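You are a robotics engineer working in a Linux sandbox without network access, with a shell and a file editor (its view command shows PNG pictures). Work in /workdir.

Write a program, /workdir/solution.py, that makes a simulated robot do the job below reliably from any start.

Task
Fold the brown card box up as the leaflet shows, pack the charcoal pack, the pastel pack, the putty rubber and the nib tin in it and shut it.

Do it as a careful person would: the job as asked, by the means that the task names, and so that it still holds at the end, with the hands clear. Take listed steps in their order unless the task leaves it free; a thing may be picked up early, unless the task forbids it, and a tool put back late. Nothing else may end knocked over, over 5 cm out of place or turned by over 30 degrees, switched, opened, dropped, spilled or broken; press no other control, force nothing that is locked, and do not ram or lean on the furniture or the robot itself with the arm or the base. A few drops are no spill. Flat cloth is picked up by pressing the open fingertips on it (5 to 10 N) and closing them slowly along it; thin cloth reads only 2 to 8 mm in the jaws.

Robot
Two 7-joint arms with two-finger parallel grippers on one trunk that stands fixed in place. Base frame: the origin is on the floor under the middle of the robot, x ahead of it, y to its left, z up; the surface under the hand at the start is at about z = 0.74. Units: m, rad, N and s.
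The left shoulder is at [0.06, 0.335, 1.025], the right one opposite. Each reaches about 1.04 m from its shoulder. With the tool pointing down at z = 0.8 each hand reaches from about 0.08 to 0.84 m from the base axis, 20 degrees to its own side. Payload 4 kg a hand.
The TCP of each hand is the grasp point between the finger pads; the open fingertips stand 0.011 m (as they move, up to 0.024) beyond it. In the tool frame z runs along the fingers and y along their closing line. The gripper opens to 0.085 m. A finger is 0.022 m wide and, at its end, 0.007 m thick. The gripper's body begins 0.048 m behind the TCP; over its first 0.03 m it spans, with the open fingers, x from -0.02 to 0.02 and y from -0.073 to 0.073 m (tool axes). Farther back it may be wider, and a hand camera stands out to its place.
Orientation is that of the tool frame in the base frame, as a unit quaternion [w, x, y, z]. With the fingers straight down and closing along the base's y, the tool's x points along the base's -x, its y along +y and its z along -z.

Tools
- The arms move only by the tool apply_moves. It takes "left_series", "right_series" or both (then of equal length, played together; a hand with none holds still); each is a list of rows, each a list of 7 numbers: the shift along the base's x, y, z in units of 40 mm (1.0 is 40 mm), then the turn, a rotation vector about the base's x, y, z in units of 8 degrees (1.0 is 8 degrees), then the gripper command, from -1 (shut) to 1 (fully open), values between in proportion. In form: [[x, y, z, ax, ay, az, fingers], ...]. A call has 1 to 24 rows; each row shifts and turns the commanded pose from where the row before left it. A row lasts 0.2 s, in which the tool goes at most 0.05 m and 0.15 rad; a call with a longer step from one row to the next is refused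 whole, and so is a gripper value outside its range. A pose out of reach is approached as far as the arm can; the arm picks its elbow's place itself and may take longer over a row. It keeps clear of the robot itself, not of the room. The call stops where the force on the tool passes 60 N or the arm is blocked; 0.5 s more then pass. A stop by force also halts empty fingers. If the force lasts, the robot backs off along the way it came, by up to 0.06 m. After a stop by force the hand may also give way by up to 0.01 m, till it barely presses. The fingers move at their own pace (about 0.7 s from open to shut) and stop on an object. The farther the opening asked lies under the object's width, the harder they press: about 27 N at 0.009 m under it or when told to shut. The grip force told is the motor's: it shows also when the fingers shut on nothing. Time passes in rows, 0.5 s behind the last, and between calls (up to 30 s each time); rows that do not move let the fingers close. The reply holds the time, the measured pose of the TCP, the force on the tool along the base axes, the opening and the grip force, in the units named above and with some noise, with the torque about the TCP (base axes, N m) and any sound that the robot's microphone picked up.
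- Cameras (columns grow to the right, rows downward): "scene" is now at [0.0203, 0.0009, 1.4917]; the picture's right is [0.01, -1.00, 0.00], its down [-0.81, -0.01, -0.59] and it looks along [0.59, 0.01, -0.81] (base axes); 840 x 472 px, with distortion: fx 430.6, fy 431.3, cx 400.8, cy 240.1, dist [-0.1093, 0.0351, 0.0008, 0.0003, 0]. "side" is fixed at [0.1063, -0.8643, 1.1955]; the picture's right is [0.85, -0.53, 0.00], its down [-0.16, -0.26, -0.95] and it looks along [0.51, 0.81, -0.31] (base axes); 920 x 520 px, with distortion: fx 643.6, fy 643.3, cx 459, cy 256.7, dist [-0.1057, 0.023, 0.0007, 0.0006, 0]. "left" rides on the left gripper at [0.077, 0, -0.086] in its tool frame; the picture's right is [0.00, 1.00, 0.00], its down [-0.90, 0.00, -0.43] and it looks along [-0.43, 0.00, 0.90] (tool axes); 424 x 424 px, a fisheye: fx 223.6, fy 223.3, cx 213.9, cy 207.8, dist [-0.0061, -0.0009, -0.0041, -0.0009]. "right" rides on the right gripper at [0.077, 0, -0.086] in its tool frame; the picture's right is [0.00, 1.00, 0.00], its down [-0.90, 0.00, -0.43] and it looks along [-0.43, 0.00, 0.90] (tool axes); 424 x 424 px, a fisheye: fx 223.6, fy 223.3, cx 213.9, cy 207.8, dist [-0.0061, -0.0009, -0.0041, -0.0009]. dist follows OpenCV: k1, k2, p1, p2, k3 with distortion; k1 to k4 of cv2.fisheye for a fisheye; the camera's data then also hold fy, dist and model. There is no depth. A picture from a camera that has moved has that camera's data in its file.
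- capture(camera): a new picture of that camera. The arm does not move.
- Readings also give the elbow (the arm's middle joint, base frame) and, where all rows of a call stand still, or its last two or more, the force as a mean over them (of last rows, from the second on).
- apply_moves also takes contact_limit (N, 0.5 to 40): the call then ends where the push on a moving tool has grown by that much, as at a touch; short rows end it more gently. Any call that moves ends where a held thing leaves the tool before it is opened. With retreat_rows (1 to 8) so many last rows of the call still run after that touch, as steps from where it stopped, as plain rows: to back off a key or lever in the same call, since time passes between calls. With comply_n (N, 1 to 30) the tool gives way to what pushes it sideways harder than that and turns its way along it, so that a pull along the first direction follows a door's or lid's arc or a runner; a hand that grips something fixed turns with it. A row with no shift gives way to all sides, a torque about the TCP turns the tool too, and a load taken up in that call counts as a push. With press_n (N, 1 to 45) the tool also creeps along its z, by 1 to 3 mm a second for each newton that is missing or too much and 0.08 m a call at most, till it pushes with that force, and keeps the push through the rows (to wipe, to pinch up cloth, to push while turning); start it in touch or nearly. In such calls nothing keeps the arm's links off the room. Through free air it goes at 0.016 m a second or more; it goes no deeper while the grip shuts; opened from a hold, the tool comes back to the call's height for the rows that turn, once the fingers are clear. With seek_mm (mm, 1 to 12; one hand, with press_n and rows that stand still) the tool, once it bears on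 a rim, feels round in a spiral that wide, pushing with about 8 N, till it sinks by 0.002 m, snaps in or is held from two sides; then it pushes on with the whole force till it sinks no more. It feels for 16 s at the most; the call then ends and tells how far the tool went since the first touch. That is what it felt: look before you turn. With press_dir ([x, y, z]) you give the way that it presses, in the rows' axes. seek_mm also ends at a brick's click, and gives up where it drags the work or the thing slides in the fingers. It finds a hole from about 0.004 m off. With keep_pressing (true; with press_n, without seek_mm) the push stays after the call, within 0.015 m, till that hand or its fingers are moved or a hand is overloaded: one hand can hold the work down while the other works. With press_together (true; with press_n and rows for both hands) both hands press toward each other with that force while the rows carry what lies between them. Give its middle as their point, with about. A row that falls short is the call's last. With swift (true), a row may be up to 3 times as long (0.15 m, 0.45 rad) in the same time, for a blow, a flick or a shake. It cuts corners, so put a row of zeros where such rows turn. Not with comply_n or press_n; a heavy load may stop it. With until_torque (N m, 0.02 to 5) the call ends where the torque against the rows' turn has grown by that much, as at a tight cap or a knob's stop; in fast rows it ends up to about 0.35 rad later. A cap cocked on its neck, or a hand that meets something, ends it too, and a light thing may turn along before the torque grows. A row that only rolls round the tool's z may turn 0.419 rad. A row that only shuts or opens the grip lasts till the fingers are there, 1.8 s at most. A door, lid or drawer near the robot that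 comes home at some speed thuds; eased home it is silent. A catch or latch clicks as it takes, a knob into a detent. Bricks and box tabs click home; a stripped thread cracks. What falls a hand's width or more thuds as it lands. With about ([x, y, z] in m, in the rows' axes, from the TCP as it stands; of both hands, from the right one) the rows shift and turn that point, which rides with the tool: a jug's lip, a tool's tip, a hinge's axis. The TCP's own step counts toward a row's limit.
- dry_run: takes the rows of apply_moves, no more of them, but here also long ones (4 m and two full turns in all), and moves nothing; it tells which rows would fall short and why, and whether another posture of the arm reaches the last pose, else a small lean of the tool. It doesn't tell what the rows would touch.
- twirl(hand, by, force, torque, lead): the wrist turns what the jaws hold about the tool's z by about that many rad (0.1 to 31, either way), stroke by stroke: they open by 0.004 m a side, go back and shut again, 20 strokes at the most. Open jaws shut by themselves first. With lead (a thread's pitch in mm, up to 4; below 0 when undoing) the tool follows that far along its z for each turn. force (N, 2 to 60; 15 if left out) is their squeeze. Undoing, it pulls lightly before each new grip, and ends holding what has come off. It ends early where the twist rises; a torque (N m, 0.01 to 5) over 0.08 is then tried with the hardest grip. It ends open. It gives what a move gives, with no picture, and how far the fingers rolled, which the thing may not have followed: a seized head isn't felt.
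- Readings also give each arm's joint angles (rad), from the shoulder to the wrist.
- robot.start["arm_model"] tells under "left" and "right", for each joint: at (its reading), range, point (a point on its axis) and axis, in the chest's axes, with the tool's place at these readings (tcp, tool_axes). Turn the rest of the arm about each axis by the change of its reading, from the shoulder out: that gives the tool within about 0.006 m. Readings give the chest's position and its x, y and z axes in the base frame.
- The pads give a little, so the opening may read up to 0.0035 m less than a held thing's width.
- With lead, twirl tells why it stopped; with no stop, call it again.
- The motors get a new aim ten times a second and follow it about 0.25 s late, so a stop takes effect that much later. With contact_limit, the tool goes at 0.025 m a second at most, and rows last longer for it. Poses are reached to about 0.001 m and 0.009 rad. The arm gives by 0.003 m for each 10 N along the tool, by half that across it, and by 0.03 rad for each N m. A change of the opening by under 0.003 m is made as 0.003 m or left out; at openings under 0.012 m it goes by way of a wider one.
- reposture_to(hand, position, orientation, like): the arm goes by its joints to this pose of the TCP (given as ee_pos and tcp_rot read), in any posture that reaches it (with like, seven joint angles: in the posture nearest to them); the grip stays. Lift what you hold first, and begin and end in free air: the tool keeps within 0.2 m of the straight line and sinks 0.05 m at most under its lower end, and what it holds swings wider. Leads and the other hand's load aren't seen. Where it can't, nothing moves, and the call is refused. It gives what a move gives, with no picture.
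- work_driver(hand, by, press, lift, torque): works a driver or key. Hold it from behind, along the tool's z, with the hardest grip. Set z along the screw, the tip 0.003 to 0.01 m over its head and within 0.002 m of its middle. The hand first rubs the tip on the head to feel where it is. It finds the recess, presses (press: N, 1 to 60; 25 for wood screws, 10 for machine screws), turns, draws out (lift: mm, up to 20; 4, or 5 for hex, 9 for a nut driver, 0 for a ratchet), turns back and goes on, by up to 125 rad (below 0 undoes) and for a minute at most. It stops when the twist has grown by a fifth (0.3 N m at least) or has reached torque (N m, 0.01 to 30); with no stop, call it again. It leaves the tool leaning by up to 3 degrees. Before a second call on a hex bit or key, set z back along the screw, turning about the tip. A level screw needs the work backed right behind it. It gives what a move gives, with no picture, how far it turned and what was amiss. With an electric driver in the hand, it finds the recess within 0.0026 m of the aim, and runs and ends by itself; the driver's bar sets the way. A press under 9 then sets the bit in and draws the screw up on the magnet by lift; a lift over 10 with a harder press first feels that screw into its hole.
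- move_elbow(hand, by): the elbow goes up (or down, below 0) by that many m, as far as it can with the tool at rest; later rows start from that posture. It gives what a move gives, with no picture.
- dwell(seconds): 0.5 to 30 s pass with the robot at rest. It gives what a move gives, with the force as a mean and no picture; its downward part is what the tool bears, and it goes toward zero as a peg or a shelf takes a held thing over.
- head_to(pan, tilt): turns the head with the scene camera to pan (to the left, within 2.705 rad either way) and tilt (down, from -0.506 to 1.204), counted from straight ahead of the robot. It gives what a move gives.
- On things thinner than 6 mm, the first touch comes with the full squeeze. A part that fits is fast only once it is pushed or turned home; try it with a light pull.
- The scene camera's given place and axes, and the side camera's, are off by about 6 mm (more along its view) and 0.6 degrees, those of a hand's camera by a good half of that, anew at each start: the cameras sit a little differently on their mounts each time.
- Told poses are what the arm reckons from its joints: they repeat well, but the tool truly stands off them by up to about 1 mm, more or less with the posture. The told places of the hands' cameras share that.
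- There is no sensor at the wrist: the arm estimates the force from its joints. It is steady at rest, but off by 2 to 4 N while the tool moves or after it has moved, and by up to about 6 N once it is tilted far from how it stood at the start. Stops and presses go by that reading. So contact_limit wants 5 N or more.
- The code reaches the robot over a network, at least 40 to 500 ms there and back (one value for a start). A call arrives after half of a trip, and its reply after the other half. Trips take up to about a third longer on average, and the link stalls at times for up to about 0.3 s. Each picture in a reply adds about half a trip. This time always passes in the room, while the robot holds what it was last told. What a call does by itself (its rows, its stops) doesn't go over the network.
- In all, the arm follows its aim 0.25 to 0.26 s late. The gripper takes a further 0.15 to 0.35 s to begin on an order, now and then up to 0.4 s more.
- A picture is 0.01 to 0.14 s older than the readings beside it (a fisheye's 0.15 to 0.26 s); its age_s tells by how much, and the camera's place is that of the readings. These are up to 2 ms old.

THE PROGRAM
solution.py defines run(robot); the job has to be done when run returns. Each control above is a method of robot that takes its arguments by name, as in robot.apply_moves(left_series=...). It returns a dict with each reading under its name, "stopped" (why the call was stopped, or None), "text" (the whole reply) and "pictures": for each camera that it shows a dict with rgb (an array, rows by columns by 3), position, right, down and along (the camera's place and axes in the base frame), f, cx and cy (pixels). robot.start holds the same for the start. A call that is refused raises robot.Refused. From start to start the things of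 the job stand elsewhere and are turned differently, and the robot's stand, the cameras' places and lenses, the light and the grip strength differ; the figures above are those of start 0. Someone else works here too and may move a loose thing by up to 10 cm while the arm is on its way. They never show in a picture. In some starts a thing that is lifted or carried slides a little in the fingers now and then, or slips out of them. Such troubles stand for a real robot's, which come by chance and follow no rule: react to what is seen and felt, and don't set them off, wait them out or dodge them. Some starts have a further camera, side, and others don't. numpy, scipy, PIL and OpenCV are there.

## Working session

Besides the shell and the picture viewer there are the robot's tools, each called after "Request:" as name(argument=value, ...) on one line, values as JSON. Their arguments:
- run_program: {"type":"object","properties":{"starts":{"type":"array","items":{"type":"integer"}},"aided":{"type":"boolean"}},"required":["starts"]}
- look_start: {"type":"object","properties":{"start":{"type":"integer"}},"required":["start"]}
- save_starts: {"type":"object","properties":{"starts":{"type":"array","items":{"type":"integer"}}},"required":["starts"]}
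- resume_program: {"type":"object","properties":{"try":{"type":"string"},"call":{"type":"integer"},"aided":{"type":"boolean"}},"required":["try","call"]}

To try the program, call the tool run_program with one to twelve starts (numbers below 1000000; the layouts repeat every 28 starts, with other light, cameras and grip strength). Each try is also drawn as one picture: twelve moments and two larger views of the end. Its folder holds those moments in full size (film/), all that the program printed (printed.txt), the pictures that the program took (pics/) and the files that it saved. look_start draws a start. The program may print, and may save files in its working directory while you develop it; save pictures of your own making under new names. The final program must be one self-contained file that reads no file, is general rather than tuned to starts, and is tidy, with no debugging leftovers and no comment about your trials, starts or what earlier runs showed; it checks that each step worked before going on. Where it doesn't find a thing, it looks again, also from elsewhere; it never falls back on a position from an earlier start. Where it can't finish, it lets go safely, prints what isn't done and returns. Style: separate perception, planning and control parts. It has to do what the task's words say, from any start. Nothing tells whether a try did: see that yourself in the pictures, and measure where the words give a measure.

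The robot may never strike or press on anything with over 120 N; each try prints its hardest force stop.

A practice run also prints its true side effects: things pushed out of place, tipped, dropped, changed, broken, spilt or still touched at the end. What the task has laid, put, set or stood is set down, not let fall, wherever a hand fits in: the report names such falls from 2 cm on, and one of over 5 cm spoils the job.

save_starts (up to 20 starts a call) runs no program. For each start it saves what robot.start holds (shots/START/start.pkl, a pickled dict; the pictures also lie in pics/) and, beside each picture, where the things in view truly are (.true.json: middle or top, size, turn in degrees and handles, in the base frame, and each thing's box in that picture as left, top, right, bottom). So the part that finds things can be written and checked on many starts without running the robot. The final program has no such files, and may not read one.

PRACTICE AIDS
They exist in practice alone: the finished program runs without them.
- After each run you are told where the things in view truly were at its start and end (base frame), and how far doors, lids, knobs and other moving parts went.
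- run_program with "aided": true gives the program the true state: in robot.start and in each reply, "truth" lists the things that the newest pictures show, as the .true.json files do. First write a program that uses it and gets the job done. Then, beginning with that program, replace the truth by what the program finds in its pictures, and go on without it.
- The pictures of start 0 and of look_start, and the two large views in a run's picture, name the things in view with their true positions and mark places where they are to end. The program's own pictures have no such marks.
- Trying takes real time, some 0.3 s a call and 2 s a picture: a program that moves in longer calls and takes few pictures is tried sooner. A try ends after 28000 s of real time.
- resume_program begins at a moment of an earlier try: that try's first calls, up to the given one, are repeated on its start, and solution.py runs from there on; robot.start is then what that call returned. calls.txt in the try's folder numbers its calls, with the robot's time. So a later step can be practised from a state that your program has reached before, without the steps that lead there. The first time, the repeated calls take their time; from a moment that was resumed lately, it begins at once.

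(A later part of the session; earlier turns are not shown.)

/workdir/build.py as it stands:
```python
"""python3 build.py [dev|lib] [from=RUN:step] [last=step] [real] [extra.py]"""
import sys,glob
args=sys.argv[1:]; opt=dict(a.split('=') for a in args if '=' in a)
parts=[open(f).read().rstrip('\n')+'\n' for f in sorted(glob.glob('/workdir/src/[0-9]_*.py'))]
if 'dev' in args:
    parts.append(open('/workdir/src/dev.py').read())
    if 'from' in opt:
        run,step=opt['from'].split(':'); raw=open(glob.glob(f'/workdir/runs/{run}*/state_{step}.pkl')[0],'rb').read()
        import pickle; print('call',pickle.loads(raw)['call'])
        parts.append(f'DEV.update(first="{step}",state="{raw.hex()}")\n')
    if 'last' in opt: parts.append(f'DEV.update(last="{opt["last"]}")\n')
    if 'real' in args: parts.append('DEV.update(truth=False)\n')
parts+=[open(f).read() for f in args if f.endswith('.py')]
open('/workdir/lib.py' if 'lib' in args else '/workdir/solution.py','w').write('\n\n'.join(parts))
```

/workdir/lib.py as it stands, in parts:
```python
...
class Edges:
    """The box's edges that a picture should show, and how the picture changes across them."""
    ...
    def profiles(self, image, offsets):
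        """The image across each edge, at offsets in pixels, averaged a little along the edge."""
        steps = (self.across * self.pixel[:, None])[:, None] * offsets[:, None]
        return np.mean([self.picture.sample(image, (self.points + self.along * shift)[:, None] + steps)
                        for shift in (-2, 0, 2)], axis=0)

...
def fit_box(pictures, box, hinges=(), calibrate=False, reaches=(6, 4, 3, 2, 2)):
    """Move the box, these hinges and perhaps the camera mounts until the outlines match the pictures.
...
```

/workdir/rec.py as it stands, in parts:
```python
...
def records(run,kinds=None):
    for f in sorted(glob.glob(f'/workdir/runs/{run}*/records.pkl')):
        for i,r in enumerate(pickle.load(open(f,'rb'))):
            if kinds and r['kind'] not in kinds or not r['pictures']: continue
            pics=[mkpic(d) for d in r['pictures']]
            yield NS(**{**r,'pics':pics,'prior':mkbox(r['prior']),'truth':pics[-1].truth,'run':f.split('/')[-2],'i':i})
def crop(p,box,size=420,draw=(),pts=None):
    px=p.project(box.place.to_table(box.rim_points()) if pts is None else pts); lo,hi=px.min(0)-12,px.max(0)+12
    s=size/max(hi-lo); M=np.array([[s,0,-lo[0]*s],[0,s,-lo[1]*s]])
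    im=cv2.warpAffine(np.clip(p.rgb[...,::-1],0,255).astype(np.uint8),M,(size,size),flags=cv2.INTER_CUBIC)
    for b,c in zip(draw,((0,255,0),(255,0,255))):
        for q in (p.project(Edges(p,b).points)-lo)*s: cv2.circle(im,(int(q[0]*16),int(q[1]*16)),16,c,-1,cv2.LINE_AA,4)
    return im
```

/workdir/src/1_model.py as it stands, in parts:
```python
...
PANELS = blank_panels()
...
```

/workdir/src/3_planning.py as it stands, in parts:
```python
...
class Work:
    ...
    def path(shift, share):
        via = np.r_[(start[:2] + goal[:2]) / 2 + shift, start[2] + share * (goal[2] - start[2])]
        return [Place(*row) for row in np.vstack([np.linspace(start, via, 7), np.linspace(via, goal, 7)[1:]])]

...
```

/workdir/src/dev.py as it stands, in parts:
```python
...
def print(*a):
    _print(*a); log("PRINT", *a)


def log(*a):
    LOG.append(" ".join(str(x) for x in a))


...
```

```bash
cd /workdir && cat src/dev.py rec.py; ls runs | tail -20
```

```text
# ---- practice overlay -------------------------------------------------------
import pickle, time
np.set_printoptions(suppress=True, precision=1, linewidth=200)
DEV = dict(truth=True, first=None, last=None, verbose=True)
TH, FRESH, LOG, SHOWN = {}, set(), [], {}
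PRE = "brown card box "


_print = print


def print(*a):
    _print(*a); log("PRINT", *a)


def log(*a):
    LOG.append(" ".join(str(x) for x in a))


def short(n):
    return "LID" if n == "lid" else "".join(w[0] for w in n.split()).upper()


def true_box(prior=None):
    angles = dict(prior.angles if prior else FLAT)
    for n in angles:
        if PRE + n in TH:
            angles[n] = TH[PRE + n]["now"]
    b = TH["brown card box"]
    tipped = b["centre"][2] > 0.750 and angles["back wall"] > 5
    names = ["lid", "lid flap", "back wall"] + ([] if tipped else ["left side", "right side", "front wall"])
    box = Box(Place(0, 0, 0), angles, tipped)
    fr = box.frames()
    own = [fr[PANELS[n].parent] @ np.r_[PANELS[n].hinge, 1.4, 1] for n in names if PRE + n in FRESH]
    tab = [TH[PRE + n]["pivot"] for n in names if PRE + n in FRESH]
    own.append(fr["floor"] @ np.r_[0, 0, 1.4, 1]); tab.append(b["centre"])
    own, tab = np.array(own)[:, :2], np.array(tab)[:, :2] * 1000
    if len(own) < 3:
        return box._replace(place=prior.place if prior else Place(*tab[-1], b["yaw"]))
    p, q = (own - own.mean(0)) @ (1, 1j), (tab - tab.mean(0)) @ (1, 1j)
    turn = np.sum(q * p.conj()); turn /= abs(turn)
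    o = tab.mean(0) @ (1, 1j) - turn * (own.mean(0) @ (1, 1j))
    return box._replace(place=Place(o.real, o.imag, np.degrees(np.angle(turn))))


def changes():
    out = []
    for n in FLAT:
        if PRE + n in FRESH and abs(TH[PRE + n]["now"] - SHOWN.get(n, 0)) > 1.5:
            SHOWN[n] = TH[PRE + n]["now"]
            out.append(f"{short(n)}={SHOWN[n]:.0f}")
    return " ".join(out)


_call, _play = Arms.call, Arms.play
COUNT = [0]


def call(self, control, **a):
    r = _call(self, control, **a)
    COUNT[0] += 1
    if r.get("truth"):
        for t in r["truth"]:
            n = t["name"]
            if n in TH and "centre" in t and (n == "brown card box" or not n.startswith(PRE)):
                d = (np.array(t["centre"]) - TH[n]["centre"]) * 1000
                if np.linalg.norm(d) > 12 and not any(self.holds(h) and self.reading[h + "_grasp_force"] > 3 for h in HANDS):
                    log("   MOVED", COUNT[0], control, n, d, round(wrap(t["yaw"] - TH[n]["yaw"])))
        TH.update({t["name"]: t for t in r["truth"]})
        m = self.measured("right")
        for t in r["truth"]:
            d = (np.array(t.get("centre", (0, 0, 0))) * 1000 - TABLE - m.pos) @ m.rot
            if t["name"] in GOODS and np.linalg.norm(d) < 40 and control != "reposture_to":
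                log("      held", COUNT[0], round(self.reading["clock"], 1), t["name"][:4], d, t["foot_top_z"], round(self.reading["right_grasp_force"]))
        FRESH.clear(); FRESH.update(t["name"] for t in r["truth"])
    if r.get("stopped") or r.get("heard"):
        log("   !", COUNT[0], r.get("stopped") or "", r.get("heard") or "")
    return r


def play(self, stroke, later=()):
    try:
        _play(self, stroke, later)
    finally:
        pl = JOB[0].box.place
        log("  ", COUNT[0], "fly" if stroke.fly else "press" if stroke.press else "", *[
            f"{h[0]} {pl.to_own(m.pos + m.rot[:, 2] * finger_length(m.width))} w{m.width:.0f} F{self.force(h) @ pl.rotation()}"
            for h in HANDS if h in stroke.ways or np.linalg.norm(self.force(h)) > 6 and h not in self.pressing for m in [self.measured(h)]], changes(),
            np.array(self.reading[next(iter(stroke.ways)) + "_joint angles"]) if stroke.fly else "")


Arms.call, Arms.play = call, play
_Eyes, JOB = Eyes, []


class Eyes(_Eyes):
    taken = []
    records = []

    def picture(self, camera):
        p = super().picture(camera)
        self.taken.append(dict(camera=camera, call=COUNT[0], balls=p.robot_balls, mount=p.mount, grey=self.greys[camera],
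                               shot={**p.shot, "rgb": cv2.imencode(".png", p.shot["rgb"])[1]},
                               truth=true_box(JOB[0].box)[:] if TH else None, things={n: TH[n] for n in (*GOODS, "goods board") if n in TH}))
        if TH:
            self.taken[-1]["truth"] = (tuple(self.taken[-1]["truth"][0]), *self.taken[-1]["truth"][1:])
        return p

    def note(self, kind, prior, got, **more):
        self.records.append(dict(kind=kind, pictures=list(self.taken), prior=prior and (tuple(prior.place), prior.angles, prior.tipped), **more))
        shots = [t["truth"] for t in self.taken if t["camera"] == "scene"]
        self.taken.clear()
        if got is None:
            return None
        if not TH:
            log(kind, COUNT[0], np.array(got.place), {short(n): round(got.angles[n]) for n in more.get("hinges", ())})
            return got
        t = Box(Place(*shots[-1][0]), *shots[-1][1:])
        log(kind, COUNT[0], np.array(t.place), "tipped" * t.tipped, "err", np.array(got.place) - t.place,
            {short(n): (round(t.angles[n]), round(got.angles[n])) for n in more.get("hinges", ())}, changes())
        return t if DEV["truth"] else got

    def survey(self):
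        box, site = super().survey()
        log("mounts", *self.mounts.values())
        return self.note("survey", None, box), site

    def look(self, box, hinges):
        got, site = super().look(box, hinges)
        got = self.note("look", box, got, hinges=hinges)
        if DEV["truth"]:
            site = Site(self.scene, got)
        return got, site

    def overview(self):
        self.scene = super().overview()
        return self.scene

    def glance(self, hand, box):
        return self.note("glance", box, super().glance(hand, box))

    def versus(self, good, place):
        name = [n for n in GOODS if GOODS[n] == good][0]
        t = TH.get(name)
        return name, np.array(place), t and (np.array(place[:2]) - np.array(t["centre"][:2]) * 1000, round(wrap(place.yaw - t["yaw"], 180)), t["foot_top_z"])

    def find(self, good, box, site):
        try:
            place = super().find(good, box, site)
            log("find", COUNT[0], len(self.taken), *self.versus(good, place))
            return place
        finally:
            self.note("find", box, None, good=tuple(good))

    def below_hand(self, goods, site, middle):
        seen = super().below_hand(goods, site, middle)
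        for good, place in seen.items():
            log("below", *self.versus(good, place))
        self.note("below", JOB[0].box, None, middle=tuple(middle))
        return seen

    def in_hand(self, good, site, grasp):
        offset = super().in_hand(good, site, grasp)
        log("in hand", round(offset, 1), *self.versus(good, grasp.place))
        self.note("in_hand", JOB[0].box, None, good=tuple(good), grasp=(tuple(grasp.place), *grasp[1:]))
        return offset


_feel = Arms.feel


def feel(self, hand, target):
    z = _feel(self, hand, target)
    log("   feel", COUNT[0], round(z, 1), self.force(hand))
    return z


Arms.feel = feel
_achieve = Job.achieve


def achieve(self, goal, *a):
    log("==", goal, COUNT[0], round(self.arms.reading.get("clock", 0)))
    return _achieve(self, goal, *a)


Job.achieve = achieve


def run(robot):
    TH.update({t["name"]: t for t in robot.start.get("truth") or []}); FRESH.update(TH)
    job = Job(robot); JOB.append(job)
    t0 = time.time()
    try:
        if DEV["first"]:
            state = pickle.loads(bytes.fromhex(DEV["state"]))
            job.eyes.mounts, job.eyes.greys = state["mounts"], state["greys"]
            job.box = Box(Place(*state["box"][0]), *state["box"][1:])
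            for h in HANDS:
                job.arms.aim[h] = job.arms.aim[h]._replace(width=state["widths"][h])
            job.look()
        else:
            job.box, job.site = job.eyes.survey()
        names = [s.__name__ for s in job.steps()]
        for step in job.steps()[names.index(DEV["first"] or names[0]):names.index(DEV["last"] or names[-1]) + 1]:
            log("#", step.__name__, COUNT[0])
            pickle.dump(dict(call=COUNT[0], mounts=job.eyes.mounts, greys=job.eyes.greys, box=(tuple(job.box.place), *job.box[1:]),
                             widths={h: job.arms.aim[h].width for h in HANDS}), open(f"state_{step.__name__}.pkl", "wb"))
            step()
        print("DONE", COUNT[0], round(time.time() - t0))
    except Trouble as trouble:
        print(f"Not done: {trouble}.")
    finally:
        try:
            job.arms.let_go()
        finally:
            open("log.txt", "w").write("\n".join(LOG) + "\n")
            pickle.dump(Eyes.records, open("records.pkl", "wb"))
"""Load dev records: for r in records(run): r.kind, r.pics, r.prior, r.truth"""
import sys,pickle,glob; sys.path.insert(0,'/workdir')
from lib import *
from types import SimpleNamespace as NS
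np.set_printoptions(suppress=True,precision=1,linewidth=200)
def mkbox(t): return t and Box(Place(*t[0]),*t[1:])
def mkpic(d):
    p=Picture(d['camera'],{**d['shot'],'rgb':cv2.imdecode(d['shot']['rgb'],1)},d['balls'],d['mount']); p.balance(d['grey']); p.truth=mkbox(d['truth']); p.things=d['things']; p.call=d['call']; return p
def records(run,kinds=None):
    for f in sorted(glob.glob(f'/workdir/runs/{run}*/records.pkl')):
        for i,r in enumerate(pickle.load(open(f,'rb'))):
            if kinds and r['kind'] not in kinds or not r['pictures']: continue
            pics=[mkpic(d) for d in r['pictures']]
            yield NS(**{**r,'pics':pics,'prior':mkbox(r['prior']),'truth':pics[-1].truth,'run':f.split('/')[-2],'i':i})
def crop(p,box,size=420,draw=(),pts=None):
    px=p.project(box.place.to_table(box.rim_points()) if pts is None else pts); lo,hi=px.min(0)-12,px.max(0)+12
    s=size/max(hi-lo); M=np.array([[s,0,-lo[0]*s],[0,s,-lo[1]*s]])
    im=cv2.warpAffine(np.clip(p.rgb[...,::-1],0,255).astype(np.uint8),M,(size,size),flags=cv2.INTER_CUBIC)
    for b,c in zip(draw,((0,255,0),(255,0,255))):
        for q in (p.project(Edges(p,b).points)-lo)*s: cv2.circle(im,(int(q[0]*16),int(q[1]*16)),16,c,-1,cv2.LINE_AA,4)
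    return im
035_start9
036_start9
037_start9
038_start9
039_start9
040_start9
041_start9
042_start9
043_start0
043_start1
043_start10
043_start11
043_start12
043_start2
043_start3
043_start4
043_start5
043_start6
043_start7
043_start8
```

```bash
cd /workdir && ls runs/043_start11 && cat runs/043_start11/printed.txt && grep -n "ears" -A32 runs/043_start4/log.txt | sed -n 1,75p | cut -c1-170
```

```text
calls.txt
film
film.png
log.txt
pics
printed.txt
records.pkl
solution.py
state_fold_back_wall.pkl
state_fold_ears.pkl
state_fold_lid_flaps.pkl
state_lock_front.pkl
state_pack.pkl
state_raise_sides.pkl
state_right_tray.pkl
state_shut.pkl
Trying to fold the right ears in: the right hand is 8 mm off its aim and feels 9 N.
Trying to pack the charcoal pack: the right hand holds nothing.
DONE 531 1684
42:# fold_ears 95
43:== fold the left ears in 95 238
44-   97 fly r [ 35.   -0.4 109.6] w60 F[1.6 0.6 3.6]  [ 0.2  1.  -1.1  1.6  1.   0.6 -0.1]
45-glance 99 [456.4 207.6 -99.9]  err [-0.8 -0.4 -0.7] {} 
46-   100  r [35.6 -0.  12. ] w60 F[1.6 0.1 1.1]  
47-   101 press r [34.8  0.3  8.8] w62 F[ 5.  -0.  14.7]  
48-   103 fly l [-122.3  107.7   85. ] w0 F[-0.3 -0.5 -0.1]  [-0.8  1.1 -1.3  1.6  0.9  1.1  2.7]
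49-glance 105 [456.6 208.  -99.8]  err [ 1.8 -0.5 -0.7] {} 
50-   106  l [-120.9  107.3   11.4] w0 F[-0.4 -1.3 -0.5]  
51-   107  l [-71.2  98.1  12.5] w0 F[ 0.5 -0.   0.1] LS=92 LBE=63 
52-   108  l [-99.   96.8  15.4] w48 F[-9.9  7.5  1.2] LS=93 
53:PRINT Trying to fold the left ears in: the left hand is 9 mm off its aim and feels 13 N.
54-look 116 [452.6 206.  -99.8]  err [ 1.7 -0.  -0.7] {'LS': (86, 87), 'LBE': (33, -9), 'LFE': (-12, -11)} LS=86 LBE=33
55-   118 fly r [ 34.9  -0.2 109.9] w62 F[0.3 1.1 1.5]  [ 0.2  1.  -1.1  1.6  1.   0.6 -0.2]
56-glance 120 [452.6 206.  -99.8]  err [ 0.8 -0.7 -0.9] {} 
57-   121  r [35.4 -0.3 11.8] w62 F[1.5 1.5 2.4]  
58-   122 press r [34.6  0.3  9. ] w62 F[ 4.6  2.6 13.9]  
59-   124 fly l [-122.2  109.2   85.5] w0 F[ 0.3 -1.2  0.2]  [-0.8  1.1 -1.3  1.6  0.9  1.   2.7]
60-glance 126 [452.6 206.  -99.8]  err [ 1.6 -0.4 -0.7] {} 
61-   127  l [-122.1  108.6   11.8] w0 F[-0.7 -0.8 -0.4]  
62-   128  l [-72.4  98.6  11.6] w0 F[-1.3 -0.4 -0.7] LBE=64 
63-   129  l [-91.1  93.7  14. ] w51 F[1.  1.  1.6] LS=91 LBE=83 
64-   130  l [-87.7  38.2  14.1] w51 F[ 1.2 -1.1  1. ] LS=84 LBE=147 
65-   132  l [-83.2  39.   13.7] w22 F[-0.9 -0.2  0. ] LS=88 LBE=158 
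66-   133  l [-82.7  38.6  13.7] w55 F[ 0.4 -0.6  0.8] LS=85 LBE=138 
67-   134  l [-80.6  95.8  86.2] w55 F[ 0.5 -1.   0.4] LS=82 LBE=94 
68-   135  l [-122.9 -108.6   86. ] w0 F[-0.3 -2.1  0.4]  
69-   136  l [-122.4 -107.9   12.4] w0 F[-0.4 -0.8 -0.1]  
70-   137  l [-72.3 -98.2  12.5] w0 F[-1.2 -2.6  0. ] LS=92 LFE=63 
71-   138  l [-92.3 -93.1  14.2] w50 F[-0.8 -1.2  0.6] LFE=77 
72-   139  l [-87.4 -37.7  14.5] w50 F[-0. -1.  0.] LS=84 LFE=147 
73-   141  l [-82.4 -37.4  14.1] w22 F[-1.3 -1.1 -0.5] LS=88 LFE=158 
74-   142  l [-82.8 -37.6  14. ] w55 F[-0.4  0.3 -0.6] LS=85 LFE=142 
75-   143  l [-81.2 -94.6  86.2] w55 F[-0.4  0.2 -0.1] LS=82 LFE=94 
76-   144  l [-66.    0.8  25.9] w51 F[-2.3  0.1 -0.8] LS=92 
77-   145  l [-85.9   0.5  81.3] w51 F[-0.2 -0.7 -0.5] LS=87 
78-look 153 [455.4 204.  -99.8]  err [ 1.1  0.3 -0.8] {'LS': (86, 88), 'LBE': (94, 95), 'LFE': (94, 93)} 
79:== fold the right ears in 153 374
80-   155 fly l [-34.9  -0.1 109.8] w60 F[ 0.9 -1.4 -0.1]  [-0.8  0.9 -1.1  1.8  0.4  0.9  1.4]
81-glance 157 [455.4 204.  -99.8]  err [ 2.2 -0.5 -0.7] {} 
82-   158  l [-34.8   0.1  11.4] w60 F[ 0.  -1.4 -0.4]  
83-   159 press l [-35.2   1.2   8.5] w62 F[-0.  -1.5 14.4]  
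84-   161 fly r [121.2 107.8  85.2] w0 F[0.9 1.5 2.4]  [ 0.1  1.  -1.1  1.5  1.1  0.9  1.5]
85-glance 163 [455.4 204.  -99.8]  err [ 1.1  0.3 -0.6] {} 
86-   164  r [121.9 107.6  11.3] w0 F[ 0.6 -0.4  1.7]  
87-   165  r [72.  98.5 11.9] w0 F[1.9 1.2 1.8] RS=92 RBE=63 
88-   166  r [90.9 93.2 13.9] w50 F[-0.6  2.7  1.9] RBE=83 
89-   167  r [87.3 37.7 14. ] w50 F[-0.4  2.5  3.1] RS=83 RBE=147 
90-   169  r [82.  38.  14.2] w23 F[1.5 2.7 2.6] RS=89 RBE=158 
91-   170  r [82.  37.8 13.6] w56 F[-0.8  1.3  3.8] RS=84 RBE=137 
92-   171  r [80.3 93.9 86.1] w55 F[0.4 1.8 0.1] RS=81 RBE=94 
93-   172  r [ 121.1 -108.1   85.3] w0 F[-0.5 -0.3  1.6]  
94-   173  r [ 121.1 -108.2   11.9] w0 F[-0.9  1.2  3.5]  
95-   174  r [ 71.6 -98.5  11.6] w0 F[1.  0.7 1.8] RS=92 RFE=64 
96-   175  r [ 90.8 -93.1  13.3] w50 F[-0.6 -0.   1.9] RFE=80 
97-   176  r [ 87.  -38.7  14.6] w50 F[ 0.  -0.7  2. ] RS=82 RFE=148 
98-   178  r [ 81.9 -38.6  14.1] w22 F[ 1.6 -1.   1.7] RS=86 RFE=158 
99-   179  r [ 82.6 -39.3  13.9] w56 F[0.8 1.9 1.8] RS=85 RFE=142 
100-   180  r [ 81.  -95.1  86.6] w56 F[ 0.7 -0.2  1.1] RS=82 RFE=94 
101-   181  r [65.4 -0.4 25.7] w50 F[ 1.6  1.5 -0.4] RS=91 
102-   182  r [85.4 -1.  81.1] w50 F[0.6 1.9 1.3] RS=86 
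103-look 190 [458.4 206.2 -99.7]  err [ 2.3  0.1 -0.7] {'RS': (86, 86), 'RBE': (94, 93), 'RFE': (94, 93)} LS=84 LBE=87 LFE=77
104-# lock_front 190
105-== slide the box 190 468
106-   192 fly l [ 90.5  -0.1 109.7] w50 F[-1.8 -0.   1. ]  [-0.2  0.9 -1.3  1.8  1.   1.2  2. ]
107-glance 194 [458.4 206.2 -99.7]  err [ 1.2 -0.8 -0.7] {} 
108-   195  l [90.9  0.3 21.6] w50 F[-1.3 -0.8  0.3]  
109-   196  l [90.6  0.3 21. ] w3 F[-1.3 -0.8 -0.1] RS=90 
110-   198  l [-102.2   15.5   22.1] w3 F[ 0.2 -0.7  0.2]  
111-   199  l [-102.    15.2   21.9] w3 F[ 0.1 -0.6  0. ]  
```

```bash
cd /workdir && grep -n "# shut" -A40 runs/043_start2/log.txt | cut -c1-200; grep -n "# lock_front" -A48 runs/043_start2/log.txt | cut -c1-200
```

```text
339:# shut 437
340-== shut the lid 437 1203
341-   439 fly r [  -0.2 -113.5  103.5] w51 F[-0.4 -1.3  1.8]  [ 1.1  1.  -0.9  1.5  1.4  1.5 -2.3]
342-glance 441 [388.4 207.8 -90.2]  err [-2.5 -1.1  0.6] {} 
343-   442  r [ -0.5 -88.1  35.3] w51 F[-0.2 -1.3 -0.8]  
344-   444 fly l [ -0.4 282.4 159.6] w0 F[-0.3 -2.5  1.1]  [ 0.1  1.3 -0.9  0.1  0.8  2.   1.3]
345-glance 446 [389.4 208.1 -90.3]  err [-1.2  0.3  0.1] {} 
346-   447  l [ -1.1 283.2  79.8] w0 F[-1.3 -2.5 -0.4]  
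347-   448  l [ -0.8  25.2 146.6] w0 F[-1.3  0.1 -0.1] LID=29 LF=66 
348-   449  l [ -0.8  11.9 131.3] w0 F[-1.8  0.9  2. ] BW=91 LID=39 
349-   450  l [-1.2 10.2 92.1] w0 F[ 0.4 -1.1  1.8] LID=57 
350-   451  l [-0.8 39.6 82.7] w68 F[-1.5 -1.6  2.6]  
351-   452  l [-1.2 57.9 52.4] w69 F[-1.1 -1.7  2.4] LID=67 
352-   453  l [-0.9 53.2 55. ] w58 F[-0.6  0.5  1.1]  
353-   454  r [ -0.1 -85.1  87.9] w51 F[ 0.  -0.8 -0.2]  
354-   455  r [ -1.  -65.5  77.2] w51 F[-0.9 -5.1  1.2] BW=86 LID=72 LF=114 
355-   456  l [-0.5 53.5 51.3] w56 F[ 0.3  1.3 -1. ] r [ -0.9 -69.6  54. ] w51 F[-2.4 -3.4  1.6] LID=82 LF=112 LBE=90 RBE=90 
356-   457  r [  -0.5 -120.3   86. ] w51 F[-0.   2.  -0.3] LF=92 
357-   458  l [-0.6 51.1 48. ] w56 F[1.7 0.8 2.5] LID=87 
358-   459  l [ 0.2 56.6 78.4] w56 F[ 0.1 -1.4  1.7] LF=91 
359-   463 fly r [ -0.3 -47.6 110. ] w0 F[-1.9 -1.1  0.5]  [ 0.7  1.1 -1.   1.1  0.9  1.4 -0. ]
360-glance 465 [387.8 207.6 -90.4]  err [3.2 0.4 0. ] {} 
361-   466  r [ -1.1 -47.4  49.3] w0 F[-0.8 -1.2  1.9] LID=93 LF=87 RS=89 
362-   467  r [ -1.2 -47.5  49.1] w0 F[-1.  -1.2  1.3]  
363-   468  r [ -0.2 -46.5  70.2] w0 F[-0.8  0.1 -2.6]  
364-look 474 [388.2 207.6 -90.5]  err [1.5 1.2 0.1] {'BW': (87, 86), 'LID': (93, 85)} 
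365-PRINT DONE 474 1662
93:# lock_front 169
94-== slide the box 169 476
95-   171 fly l [ 92.5   0.6 110.1] w50 F[-1.  -2.  -2.7]  [-0.2  0.9 -1.3  1.7  1.   1.2  1.8]
96-glance 173 [462.  207.6 -89.5]  err [ 0.9  1.7 -0. ] {} 
97-   174  l [92.2  0.4 21.3] w50 F[-1.1  0.3  0.2]  
98-   175  l [91.2  0.  21.6] w3 F[ 0.3 -2.7 -0.1] RS=90 
99-   177  l [-41.5  50.3  23.1] w3 F[-0.1 -1.8  0.1]  
100-   178  l [-42.   49.6  21.7] w3 F[-1.  -2.2 -0.3]  
101-   179  l [-41.9  50.   21.7] w32 F[-0.5 -2.1 -1. ] RS=86 
102-   180  l [-41.7  50.2  90.3] w32 F[ 0.4 -2.  -2. ]  
103-look 186 [419.6 248.6  -0.3]  err [-0.3  2.5  0. ] {} 
104-== lock the front wall 186 518
105-   188 fly l [ -0.1  34.5 110.1] w51 F[-0.4 -0.5  1. ]  [-0.9  0.8 -1.1  2.   0.5  0.8 -2. ]
106-glance 190 [419.8 248.6  -0.2]  err [-0.7  2.   0.1] {} 
107-   191  l [-0.5 34.9 12. ] w50 F[-0.3 -0.1  0.2]  
108-   192 press l [ 0.5 35.   6.7] w53 F[-4.3  0.2 34. ]  
109-   194 fly r [  -0.4 -155.2  113.4] w59 F[-0.7  0.9  0.8]  [ 0.3  1.  -1.1  1.5  0.9  1.2  1.7]
110-glance 196 [419.8 248.6  -0.2]  err [-0.6  2.9  0.1] {} 
111-   197  r [   0.  -155.5   12.7] w59 F[0.2 2.  1. ]  
112-   198  r [   1.3 -142.3    4.5] w63 F[ -0.9 -14.3  10. ]  
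113-   199  r [   1.1 -107.6   49.3] w61 F[-2.1 -4.   5.9] WT=12 IW=67 
114-   200  r [  -0.9 -171.9   47.3] w60 F[-0.1  1.   1.4] WT=2 IW=31 
115-   201  r [ -44.8 -200.4   39.6] w0 F[-0.4  3.   1.2]  
116-   202  r [ -45.1 -196.7    5.5] w0 F[-2.4 -0.   1.2]  
117-   203  r [-45.3 -48.8  65.6] w0 F[-0.2 -2.3  2.5] FW=91 WT=13 IW=58 LFE=94 RFE=97 
118-   204  r [-46.  -68.   62.9] w47 F[0.5 4.6 3.7] FW=89 IW=62 RFE=95 
119-   205  r [-45.8 -64.7  54. ] w44 F[0.3 2.  3.9] IW=64 
120-   206  r [-45.7 -59.9  33.5] w35 F[0.5 1.1 4.5] IW=114 LFE=90 RFE=93 
121-   207  r [-45.6 -66.2  29.1] w22 F[-0.7 -0.5 17.1] WT=26 IW=122 RFE=90 
122-   ! 208 stopped in row 2 (left hand): the held thing left the tool; the commanded pose is now the measured one 
123-   209  l [ 57.5 -71.4  59.9] w0 F[-0.6 -0.8  0.9] WT=32 IW=125 LS=87 
124-   210  l [ 58.2 -71.6  54.9] w0 F[-5.2  3.1 22.9] WT=34 
125-   211  l [ 58.3 -70.9  54.1] w0 F[-6.1  3.3 20.8] r [-45.2 -71.3  26.3] w11 F[1.6 1.8 4.4] WT=50 IW=123 RS=88 
126-   212  l [ 58.3 -70.3  53.1] w0 F[-6.   5.4 26.2] r [-45.3 -72.3  25.1] w9 F[ 0.7 -2.  10.6] WT=60 IW=120 
127-   ! 213  click, click
128-   213  l [ 58.5 -69.6  51. ] w0 F[-5.7  4.6 28. ] r [-45.  -71.9  22.5] w10 F[ 0.8 -1.9 10.3] WT=81 IW=99 LS=89 
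129-   214  l [ 58.5 -71.2  51.2] w0 F[-5.4  3.6 27. ] r [-45.5 -72.   25. ] w24 F[-0.4  1.3 -0.1] IW=97 
130-   215  l [ 58.7 -71.   51.1] w0 F[-4.9  3.7 26.7] r [-45.5 -72.6  96.1] w70 F[-0.1  1.  -0.2]  
131-   216  l [ 57.5 -72.4  90.1] w0 F[-1.1  0.3 -1.2] WT=83 
132-look 223 [421.7 247.6  -0.9]  err [-0.8  1.8 -0. ] {'FW': (89, 89), 'IW': (96, 96)} 
133-# fold_back_wall 223
134-== slide the box 223 625
135-   225 fly l [ -0.8 -73.6 109.8] w50 F[-1.3  0.3  1.3]  [-0.4  0.8 -1.2  1.9  0.9  1.1 -1.2]
136-glance 227 [421.6 247.6  -1. ]  err [-1.3 -0.5  0. ] {} 
137-   228  l [  0.2 -74.2  21.4] w50 F[-0.7 -0.9  0.6]  
138-   229  l [  0.  -74.   21.5] w10 F[-2.8 -0.3  0.5]  
139-   231  l [-104.5  -39.9   22.8] w10 F[-1.4 -0.9 -1.3]  
140-   232  l [-103.9  -39.9   21.4] w10 F[-0.2 -3.  -0.7]  
141-   233  l [-104.   -40.    21.6] w32 F[-0.9  0.1  0.2] WT=80 
```

```bash
cd /workdir && for d in runs/043_*; do echo $d; awk '/== fold the right ears/,/# lock_front/' $d/log.txt | grep -E "L[BF]E=" | cut -c1-200; done; for d in runs/043_*; do echo $d; awk '/# shut/,/DONE/' $d/log.txt | grep -E "LF=|LID=" | sed 's/.*\] *//' | tr '\n' '|' | cut -c1-400; echo; done
```

```text
runs/043_start0
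runs/043_start1
   149  r [79.1 93.7 85.4] w57 F[-0.8 -3.  -3.7] FW=2 BW=6 LFE=76 RS=63 RBE=105 
   151  r [ 122.4 -108.7   85. ] w0 F[0.3 0.8 0.4] BW=1 LS=64 LFE=82 RS=80 RBE=94 
runs/043_start10
look 189 [549.9 220.1 -99.5]  err [2.5 0.5 0. ] {'RS': (86, 86), 'RBE': (94, 93), 'RFE': (94, 93)} LS=85 LBE=89 LFE=79
runs/043_start11
look 153 [458.6 209.2 -89.1]  err [ 1.2  1.7 -0.6] {'RS': (86, 84), 'RBE': (40, -6), 'RFE': (-10, -11)} LS=85 LBE=82 LFE=85 RS=86
runs/043_start12
runs/043_start2
look 169 [461.9 207.6 -89.5]  err [ 1.6  1.9 -0.1] {'RS': (86, 86), 'RBE': (94, 91), 'RFE': (95, 93)} LS=84 LBE=89 LFE=77
runs/043_start3
runs/043_start4
look 190 [458.4 206.2 -99.7]  err [ 2.3  0.1 -0.7] {'RS': (86, 86), 'RBE': (94, 93), 'RFE': (94, 93)} LS=84 LBE=87 LFE=77
runs/043_start5
runs/043_start6
runs/043_start7
   155  r [ 121.6 -106.5   86.9] w0 F[ 1.8 -0.1 -0.6] FW=1 BW=-0 LS=66 LFE=92 RS=86 RBE=94 
runs/043_start8
look 154 [458.  207.1 -90. ]  err [1.8 0.9 0.2] {'RS': (86, 86), 'RBE': (38, 0), 'RFE': (-11, -12)} LS=84 LBE=81 LFE=86
runs/043_start0

runs/043_start1
LID=29 |LID=39 |BW=91 LID=57 |LID=67 |BW=87 LID=72 LF=117 |LID=80 |BW=89 LF=96 |LID=86 LF=92 |BW=83 LID=65 LF=68 LBE=89 RBE=90 ||LID=60 |{'BW': (51, 51), 'LID': (46, 46)} LID=46 LBE=94 RBE=94|LID=60 |{'BW': (43, 43), 'LID': (42, 41)} BW=43 LID=42|LID=60 |{'BW': (42, 42), 'LID': (40, 41)} LID=40|

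runs/043_start10

runs/043_start11
LID=28 |BW=91 LID=39 |LID=57 |LID=66 LBE=92 |BW=86 LID=71 LF=113 |LID=81 LF=111 RBE=91 |LF=93 |LID=87 LF=91 LBE=89 RBE=89 |LID=93 LF=87 |

runs/043_start12
LID=29 |LID=39 |BW=91 LID=57 |LID=66 |BW=86 LID=72 LF=114 |BW=90 LID=76 LBE=90 RBE=90 |LF=97 |LID=84 LF=94 |BW=86 LF=92 |LID=93 LF=87 LS=89 |

runs/043_start2
LID=29 LF=66 |BW=91 LID=39 |LID=57 |LID=67 |BW=86 LID=72 LF=114 |LID=82 LF=112 LBE=90 RBE=90 |LF=92 |LID=87 |LF=91 |LID=93 LF=87 RS=89 |

runs/043_start3
LID=28 |BW=91 LID=38 |LID=56 |LID=66 |BW=86 LID=72 LF=111 |BW=88 LID=78 LF=108 LBE=90 RBE=90 |LF=96 |LID=85 LF=92 |LID=93 LF=87 |

runs/043_start4

runs/043_start5
LID=28 |BW=91 LID=39 |LID=57 |LID=66 |BW=86 LID=72 LF=113 |LID=81 LF=111 |LF=93 |LID=86 RBE=92 |LID=93 LF=87 |

runs/043_start6
LID=29 |LID=39 |BW=91 LID=57 |LID=67 |BW=87 LID=72 LF=116 |LID=80 |BW=88 LF=94 |LID=86 LF=92 |LID=93 LF=86 |

runs/043_start7
LID=28 |BW=91 LID=38 |LID=57 |LID=66 |BW=86 LID=71 LF=113 |LID=81 LF=109 LBE=92 RBE=92 |LF=93 |LID=87 LF=91 LBE=89 RBE=89 |LID=93 LF=87 |

runs/043_start8
LID=28 LF=65 |BW=91 LID=38 |LID=57 |LID=66 |BW=85 LID=72 LF=111 LBE=89 RBE=90 |LID=81 |BW=86 LF=92 |LID=86 |LID=93 LF=87 |
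```

```bash
cd /workdir && python3 build.py lib && cat > /tmp/l1.py <<'E'
import sys; sys.path.insert(0,'/workdir')
from rec import *
R=[r for r in records('043',['look'])]
print(len(R))
import collections
print(collections.Counter(r.hinges for r in R))
sel=[r for r in R if r.hinges and 'ear' in r.hinges[-1]]
pick=[r for r in sel if 20<r.truth.angles[r.hinges[1]]<70][:2]+[r for r in sel if r.truth.angles[r.hinges[2]]>85][::7][:2]
rows=[]
for r in pick:
    print(r.run,r.i,[round(r.truth.angles[h]) for h in r.hinges])
    rows.append(np.vstack([crop(p,r.truth,480) for p in r.pics]))
cv2.imwrite('/tmp/m.png',np.hstack(rows))
E
python3 /tmp/l1.py
```

```text
217
Counter({(): 78, ('back wall',): 19, ('left side', 'left back ear', 'left front ear'): 18, ('back wall', 'lid'): 16, ('right side', 'right back ear', 'right front ear'): 15, ('front wall', 'inner wall'): 14, ('left side',): 12, ('right side',): 12, ('lid flap',): 11, ('left lid wing',): 11, ('right lid wing',): 11})
043_start10 11 [87, 37, -13]
043_start11 14 [86, 40, -10]
043_start1 11 [86, 94, 93]
043_start12 14 [86, 94, 94]
```

View /tmp/m.png

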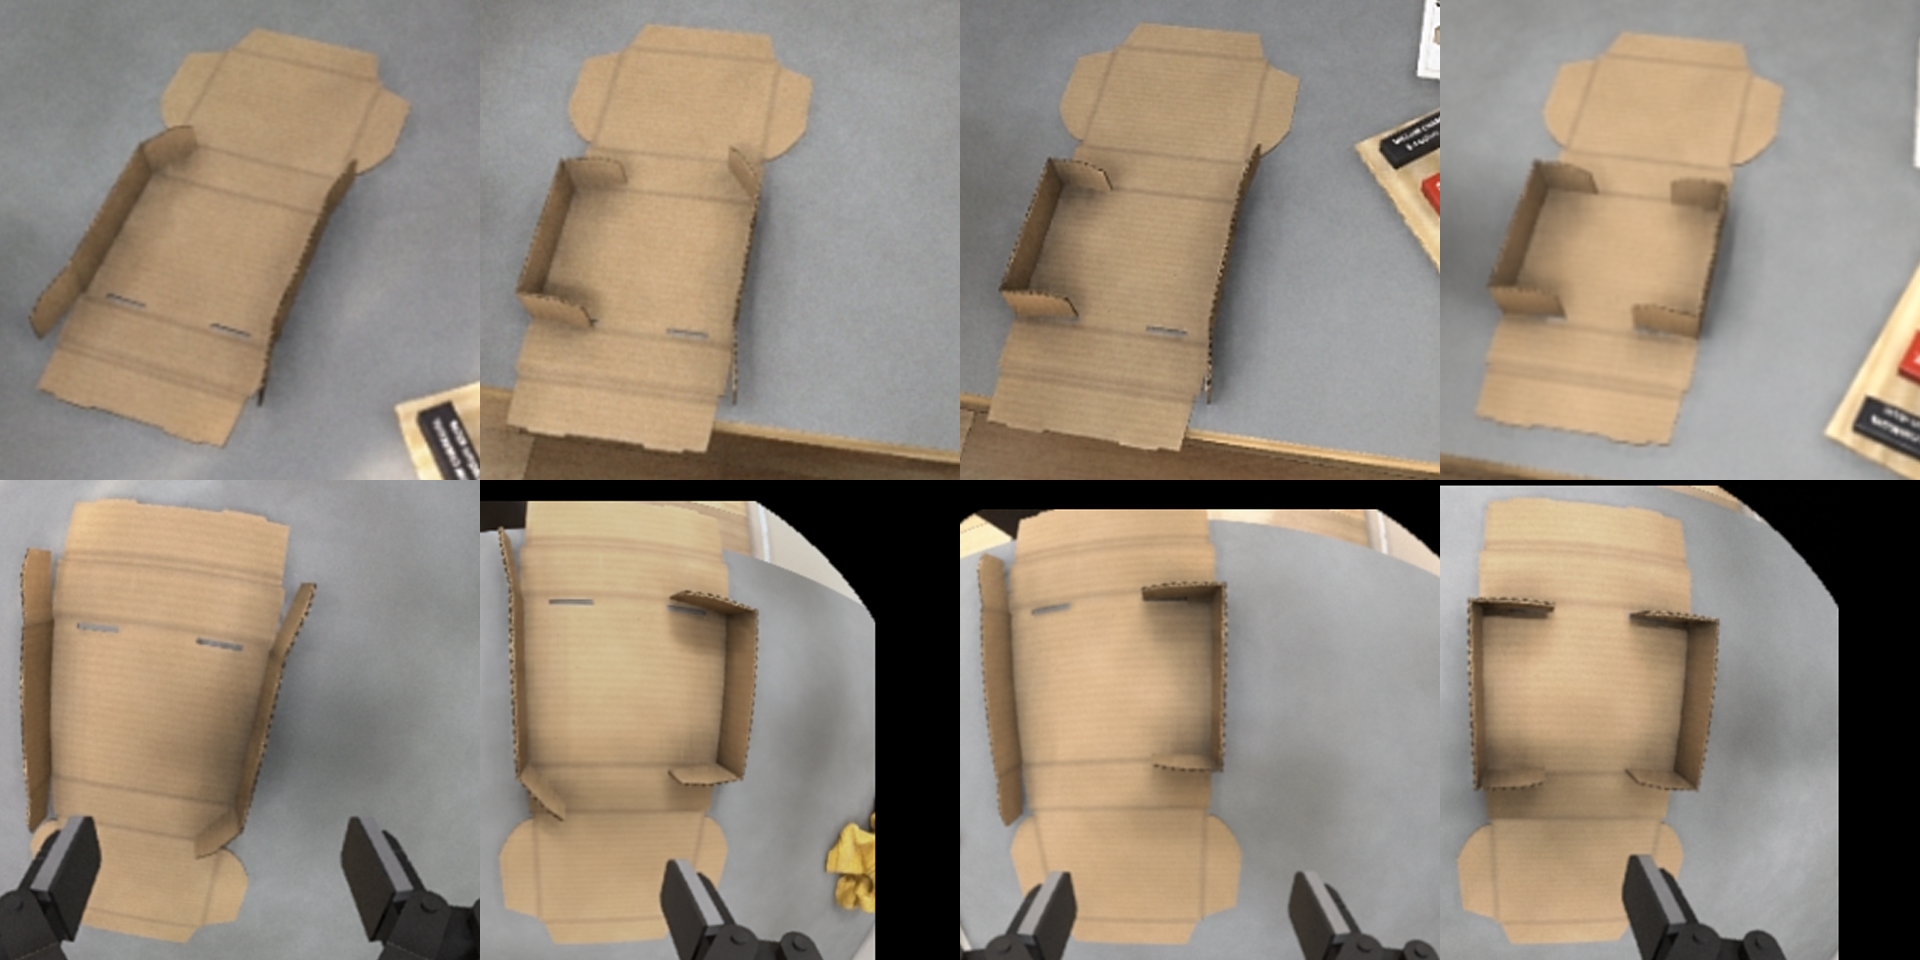

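```bash
cd /workdir && cat > /tmp/l2.py <<'E'
import sys; sys.path.insert(0,'/workdir')
from rec import *
import time
R=[r for r in records('043',['look']) if r.hinges]
pickle.dump(R,open('/tmp/looks.pkl','wb'))
# which samples are folds
def is_fold(i,p):
    names=list(PANELS); n=names[i]
    for m,q in PANELS.items():
        if m!='floor' and (m==n or q.parent==n) and abs((p[:2]-q.hinge)@q.outward)<0.1 and q.outline.min(0)[0]-1<=p[0]<=q.outline.max(0)[0]+1 and q.outline.min(0)[1]-1<=p[1]<=q.outline.max(0)[1]+1: return True
    return False
off=np.arange(-5,5.1,1.0)
acc={}
for r in R[::2]:
    box,m=fit_box(r.pics,r.truth)
    for p in r.pics:
        e=Edges(p,box); L=np.log(p.rgb.mean(-1)+10)
        fold=np.array([is_fold(i,q) for i,q in zip(e.panels,e.local)])
        pr=e.profiles(L,off); pw=e.profiles(p.warmth/(p.rgb.mean(-1)+10),off)
        for o in (0,1):
            for f in (0,1):
                s=(e.outer==o)&(fold==f)
                acc.setdefault((p.camera,o,f),[]).append(np.hstack([np.diff(pr[s],axis=1),np.diff(pw[s],axis=1)]))
np.set_printoptions(precision=2)
for k,v in sorted(acc.items()):
    v=np.vstack(v); print(k,len(v)); print('  dL',np.median(v[:,:10],0),' |dL|',np.median(abs(v[:,:10]),0)); print('  dW',np.median(v[:,10:],0), np.percentile(abs(v[:,3:7]).max(1),[10,25,50,75]), np.percentile((-v[:,13:17]).max(1),[10,25,50,75]))
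E
time python3 /tmp/l2.py
```

```text
('left', 0, 0) 3622
  dL [-0.01 -0.01 -0.02 -0.01  0.01  0.04  0.02  0.01  0.02  0.02]  |dL| [0.03 0.03 0.03 0.05 0.09 0.08 0.03 0.02 0.02 0.02]
  dW [-0.   -0.   -0.01 -0.01 -0.03 -0.02 -0.    0.    0.    0.  ] [0.04 0.08 0.16 0.24] [0.01 0.03 0.06 0.1 ]
('left', 0, 1) 29428
  dL [-0.01 -0.02 -0.03 -0.02 -0.01  0.02  0.03  0.02  0.01  0.01]  |dL| [0.01 0.02 0.03 0.03 0.03 0.03 0.03 0.02 0.02 0.01]
  dW [-0. -0.  0.  0.  0. -0. -0. -0.  0.  0.] [0.03 0.03 0.05 0.16] [0.   0.   0.01 0.03]
('left', 1, 0) 9732
  dL [0.   0.01 0.01 0.   0.   0.   0.01 0.   0.01 0.01]  |dL| [0.01 0.01 0.02 0.02 0.04 0.06 0.02 0.01 0.01 0.01]
  dW [-0.   -0.01 -0.03 -0.06 -0.1  -0.1  -0.06 -0.02 -0.    0.  ] [0.02 0.04 0.1  0.21] [0.09 0.1  0.12 0.15]
('left', 1, 1) 2526
  dL [ 0.01 -0.   -0.01 -0.02 -0.02 -0.    0.01  0.01  0.01  0.01]  |dL| [0.02 0.01 0.01 0.02 0.03 0.03 0.02 0.01 0.01 0.01]
  dW [ 0.    0.   -0.01 -0.04 -0.1  -0.12 -0.08 -0.03 -0.01 -0.  ] [0.02 0.03 0.05 0.1 ] [0.08 0.11 0.13 0.14]
('scene', 0, 0) 5191
  dL [-0.01 -0.   -0.01 -0.01  0.03  0.03  0.01  0.01  0.01  0.02]  |dL| [0.03 0.03 0.03 0.06 0.1  0.09 0.03 0.02 0.02 0.02]
  dW [ 0.01  0.   -0.   -0.   -0.03 -0.01  0.01  0.    0.   -0.  ] [0.07 0.12 0.2  0.31] [0.02 0.03 0.06 0.09]
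('scene', 0, 1) 27550
  dL [-0.   -0.   -0.02 -0.04 -0.02  0.03  0.03  0.01  0.    0.  ]  |dL| [0.02 0.02 0.03 0.05 0.04 0.04 0.04 0.02 0.01 0.02]
  dW [-0.   -0.01 -0.    0.01  0.   -0.01 -0.    0.    0.    0.  ] [0.04 0.05 0.07 0.14] [0.   0.01 0.02 0.03]
('scene', 1, 0) 9542
  dL [ 0.    0.    0.01  0.01 -0.02 -0.01  0.01  0.    0.01  0.01]  |dL| [0.01 0.01 0.01 0.02 0.06 0.06 0.02 0.01 0.01 0.01]
  dW [-0.   -0.   -0.02 -0.06 -0.11 -0.12 -0.07 -0.02 -0.    0.  ] [0.04 0.06 0.11 0.21] [0.11 0.12 0.13 0.16]
('scene', 1, 1) 7627
  dL [-0.01 -0.02 -0.03 -0.03 -0.02  0.05  0.04  0.02  0.02  0.02]  |dL| [0.02 0.03 0.03 0.04 0.08 0.1  0.04 0.02 0.02 0.03]
  dW [-0.   -0.   -0.01 -0.06 -0.12 -0.14 -0.09 -0.02 -0.    0.  ] [0.06 0.09 0.16 0.25] [0.13 0.14 0.17 0.19]
real	0m17.609s
user	0m14.364s
sys	0m3.309s
```

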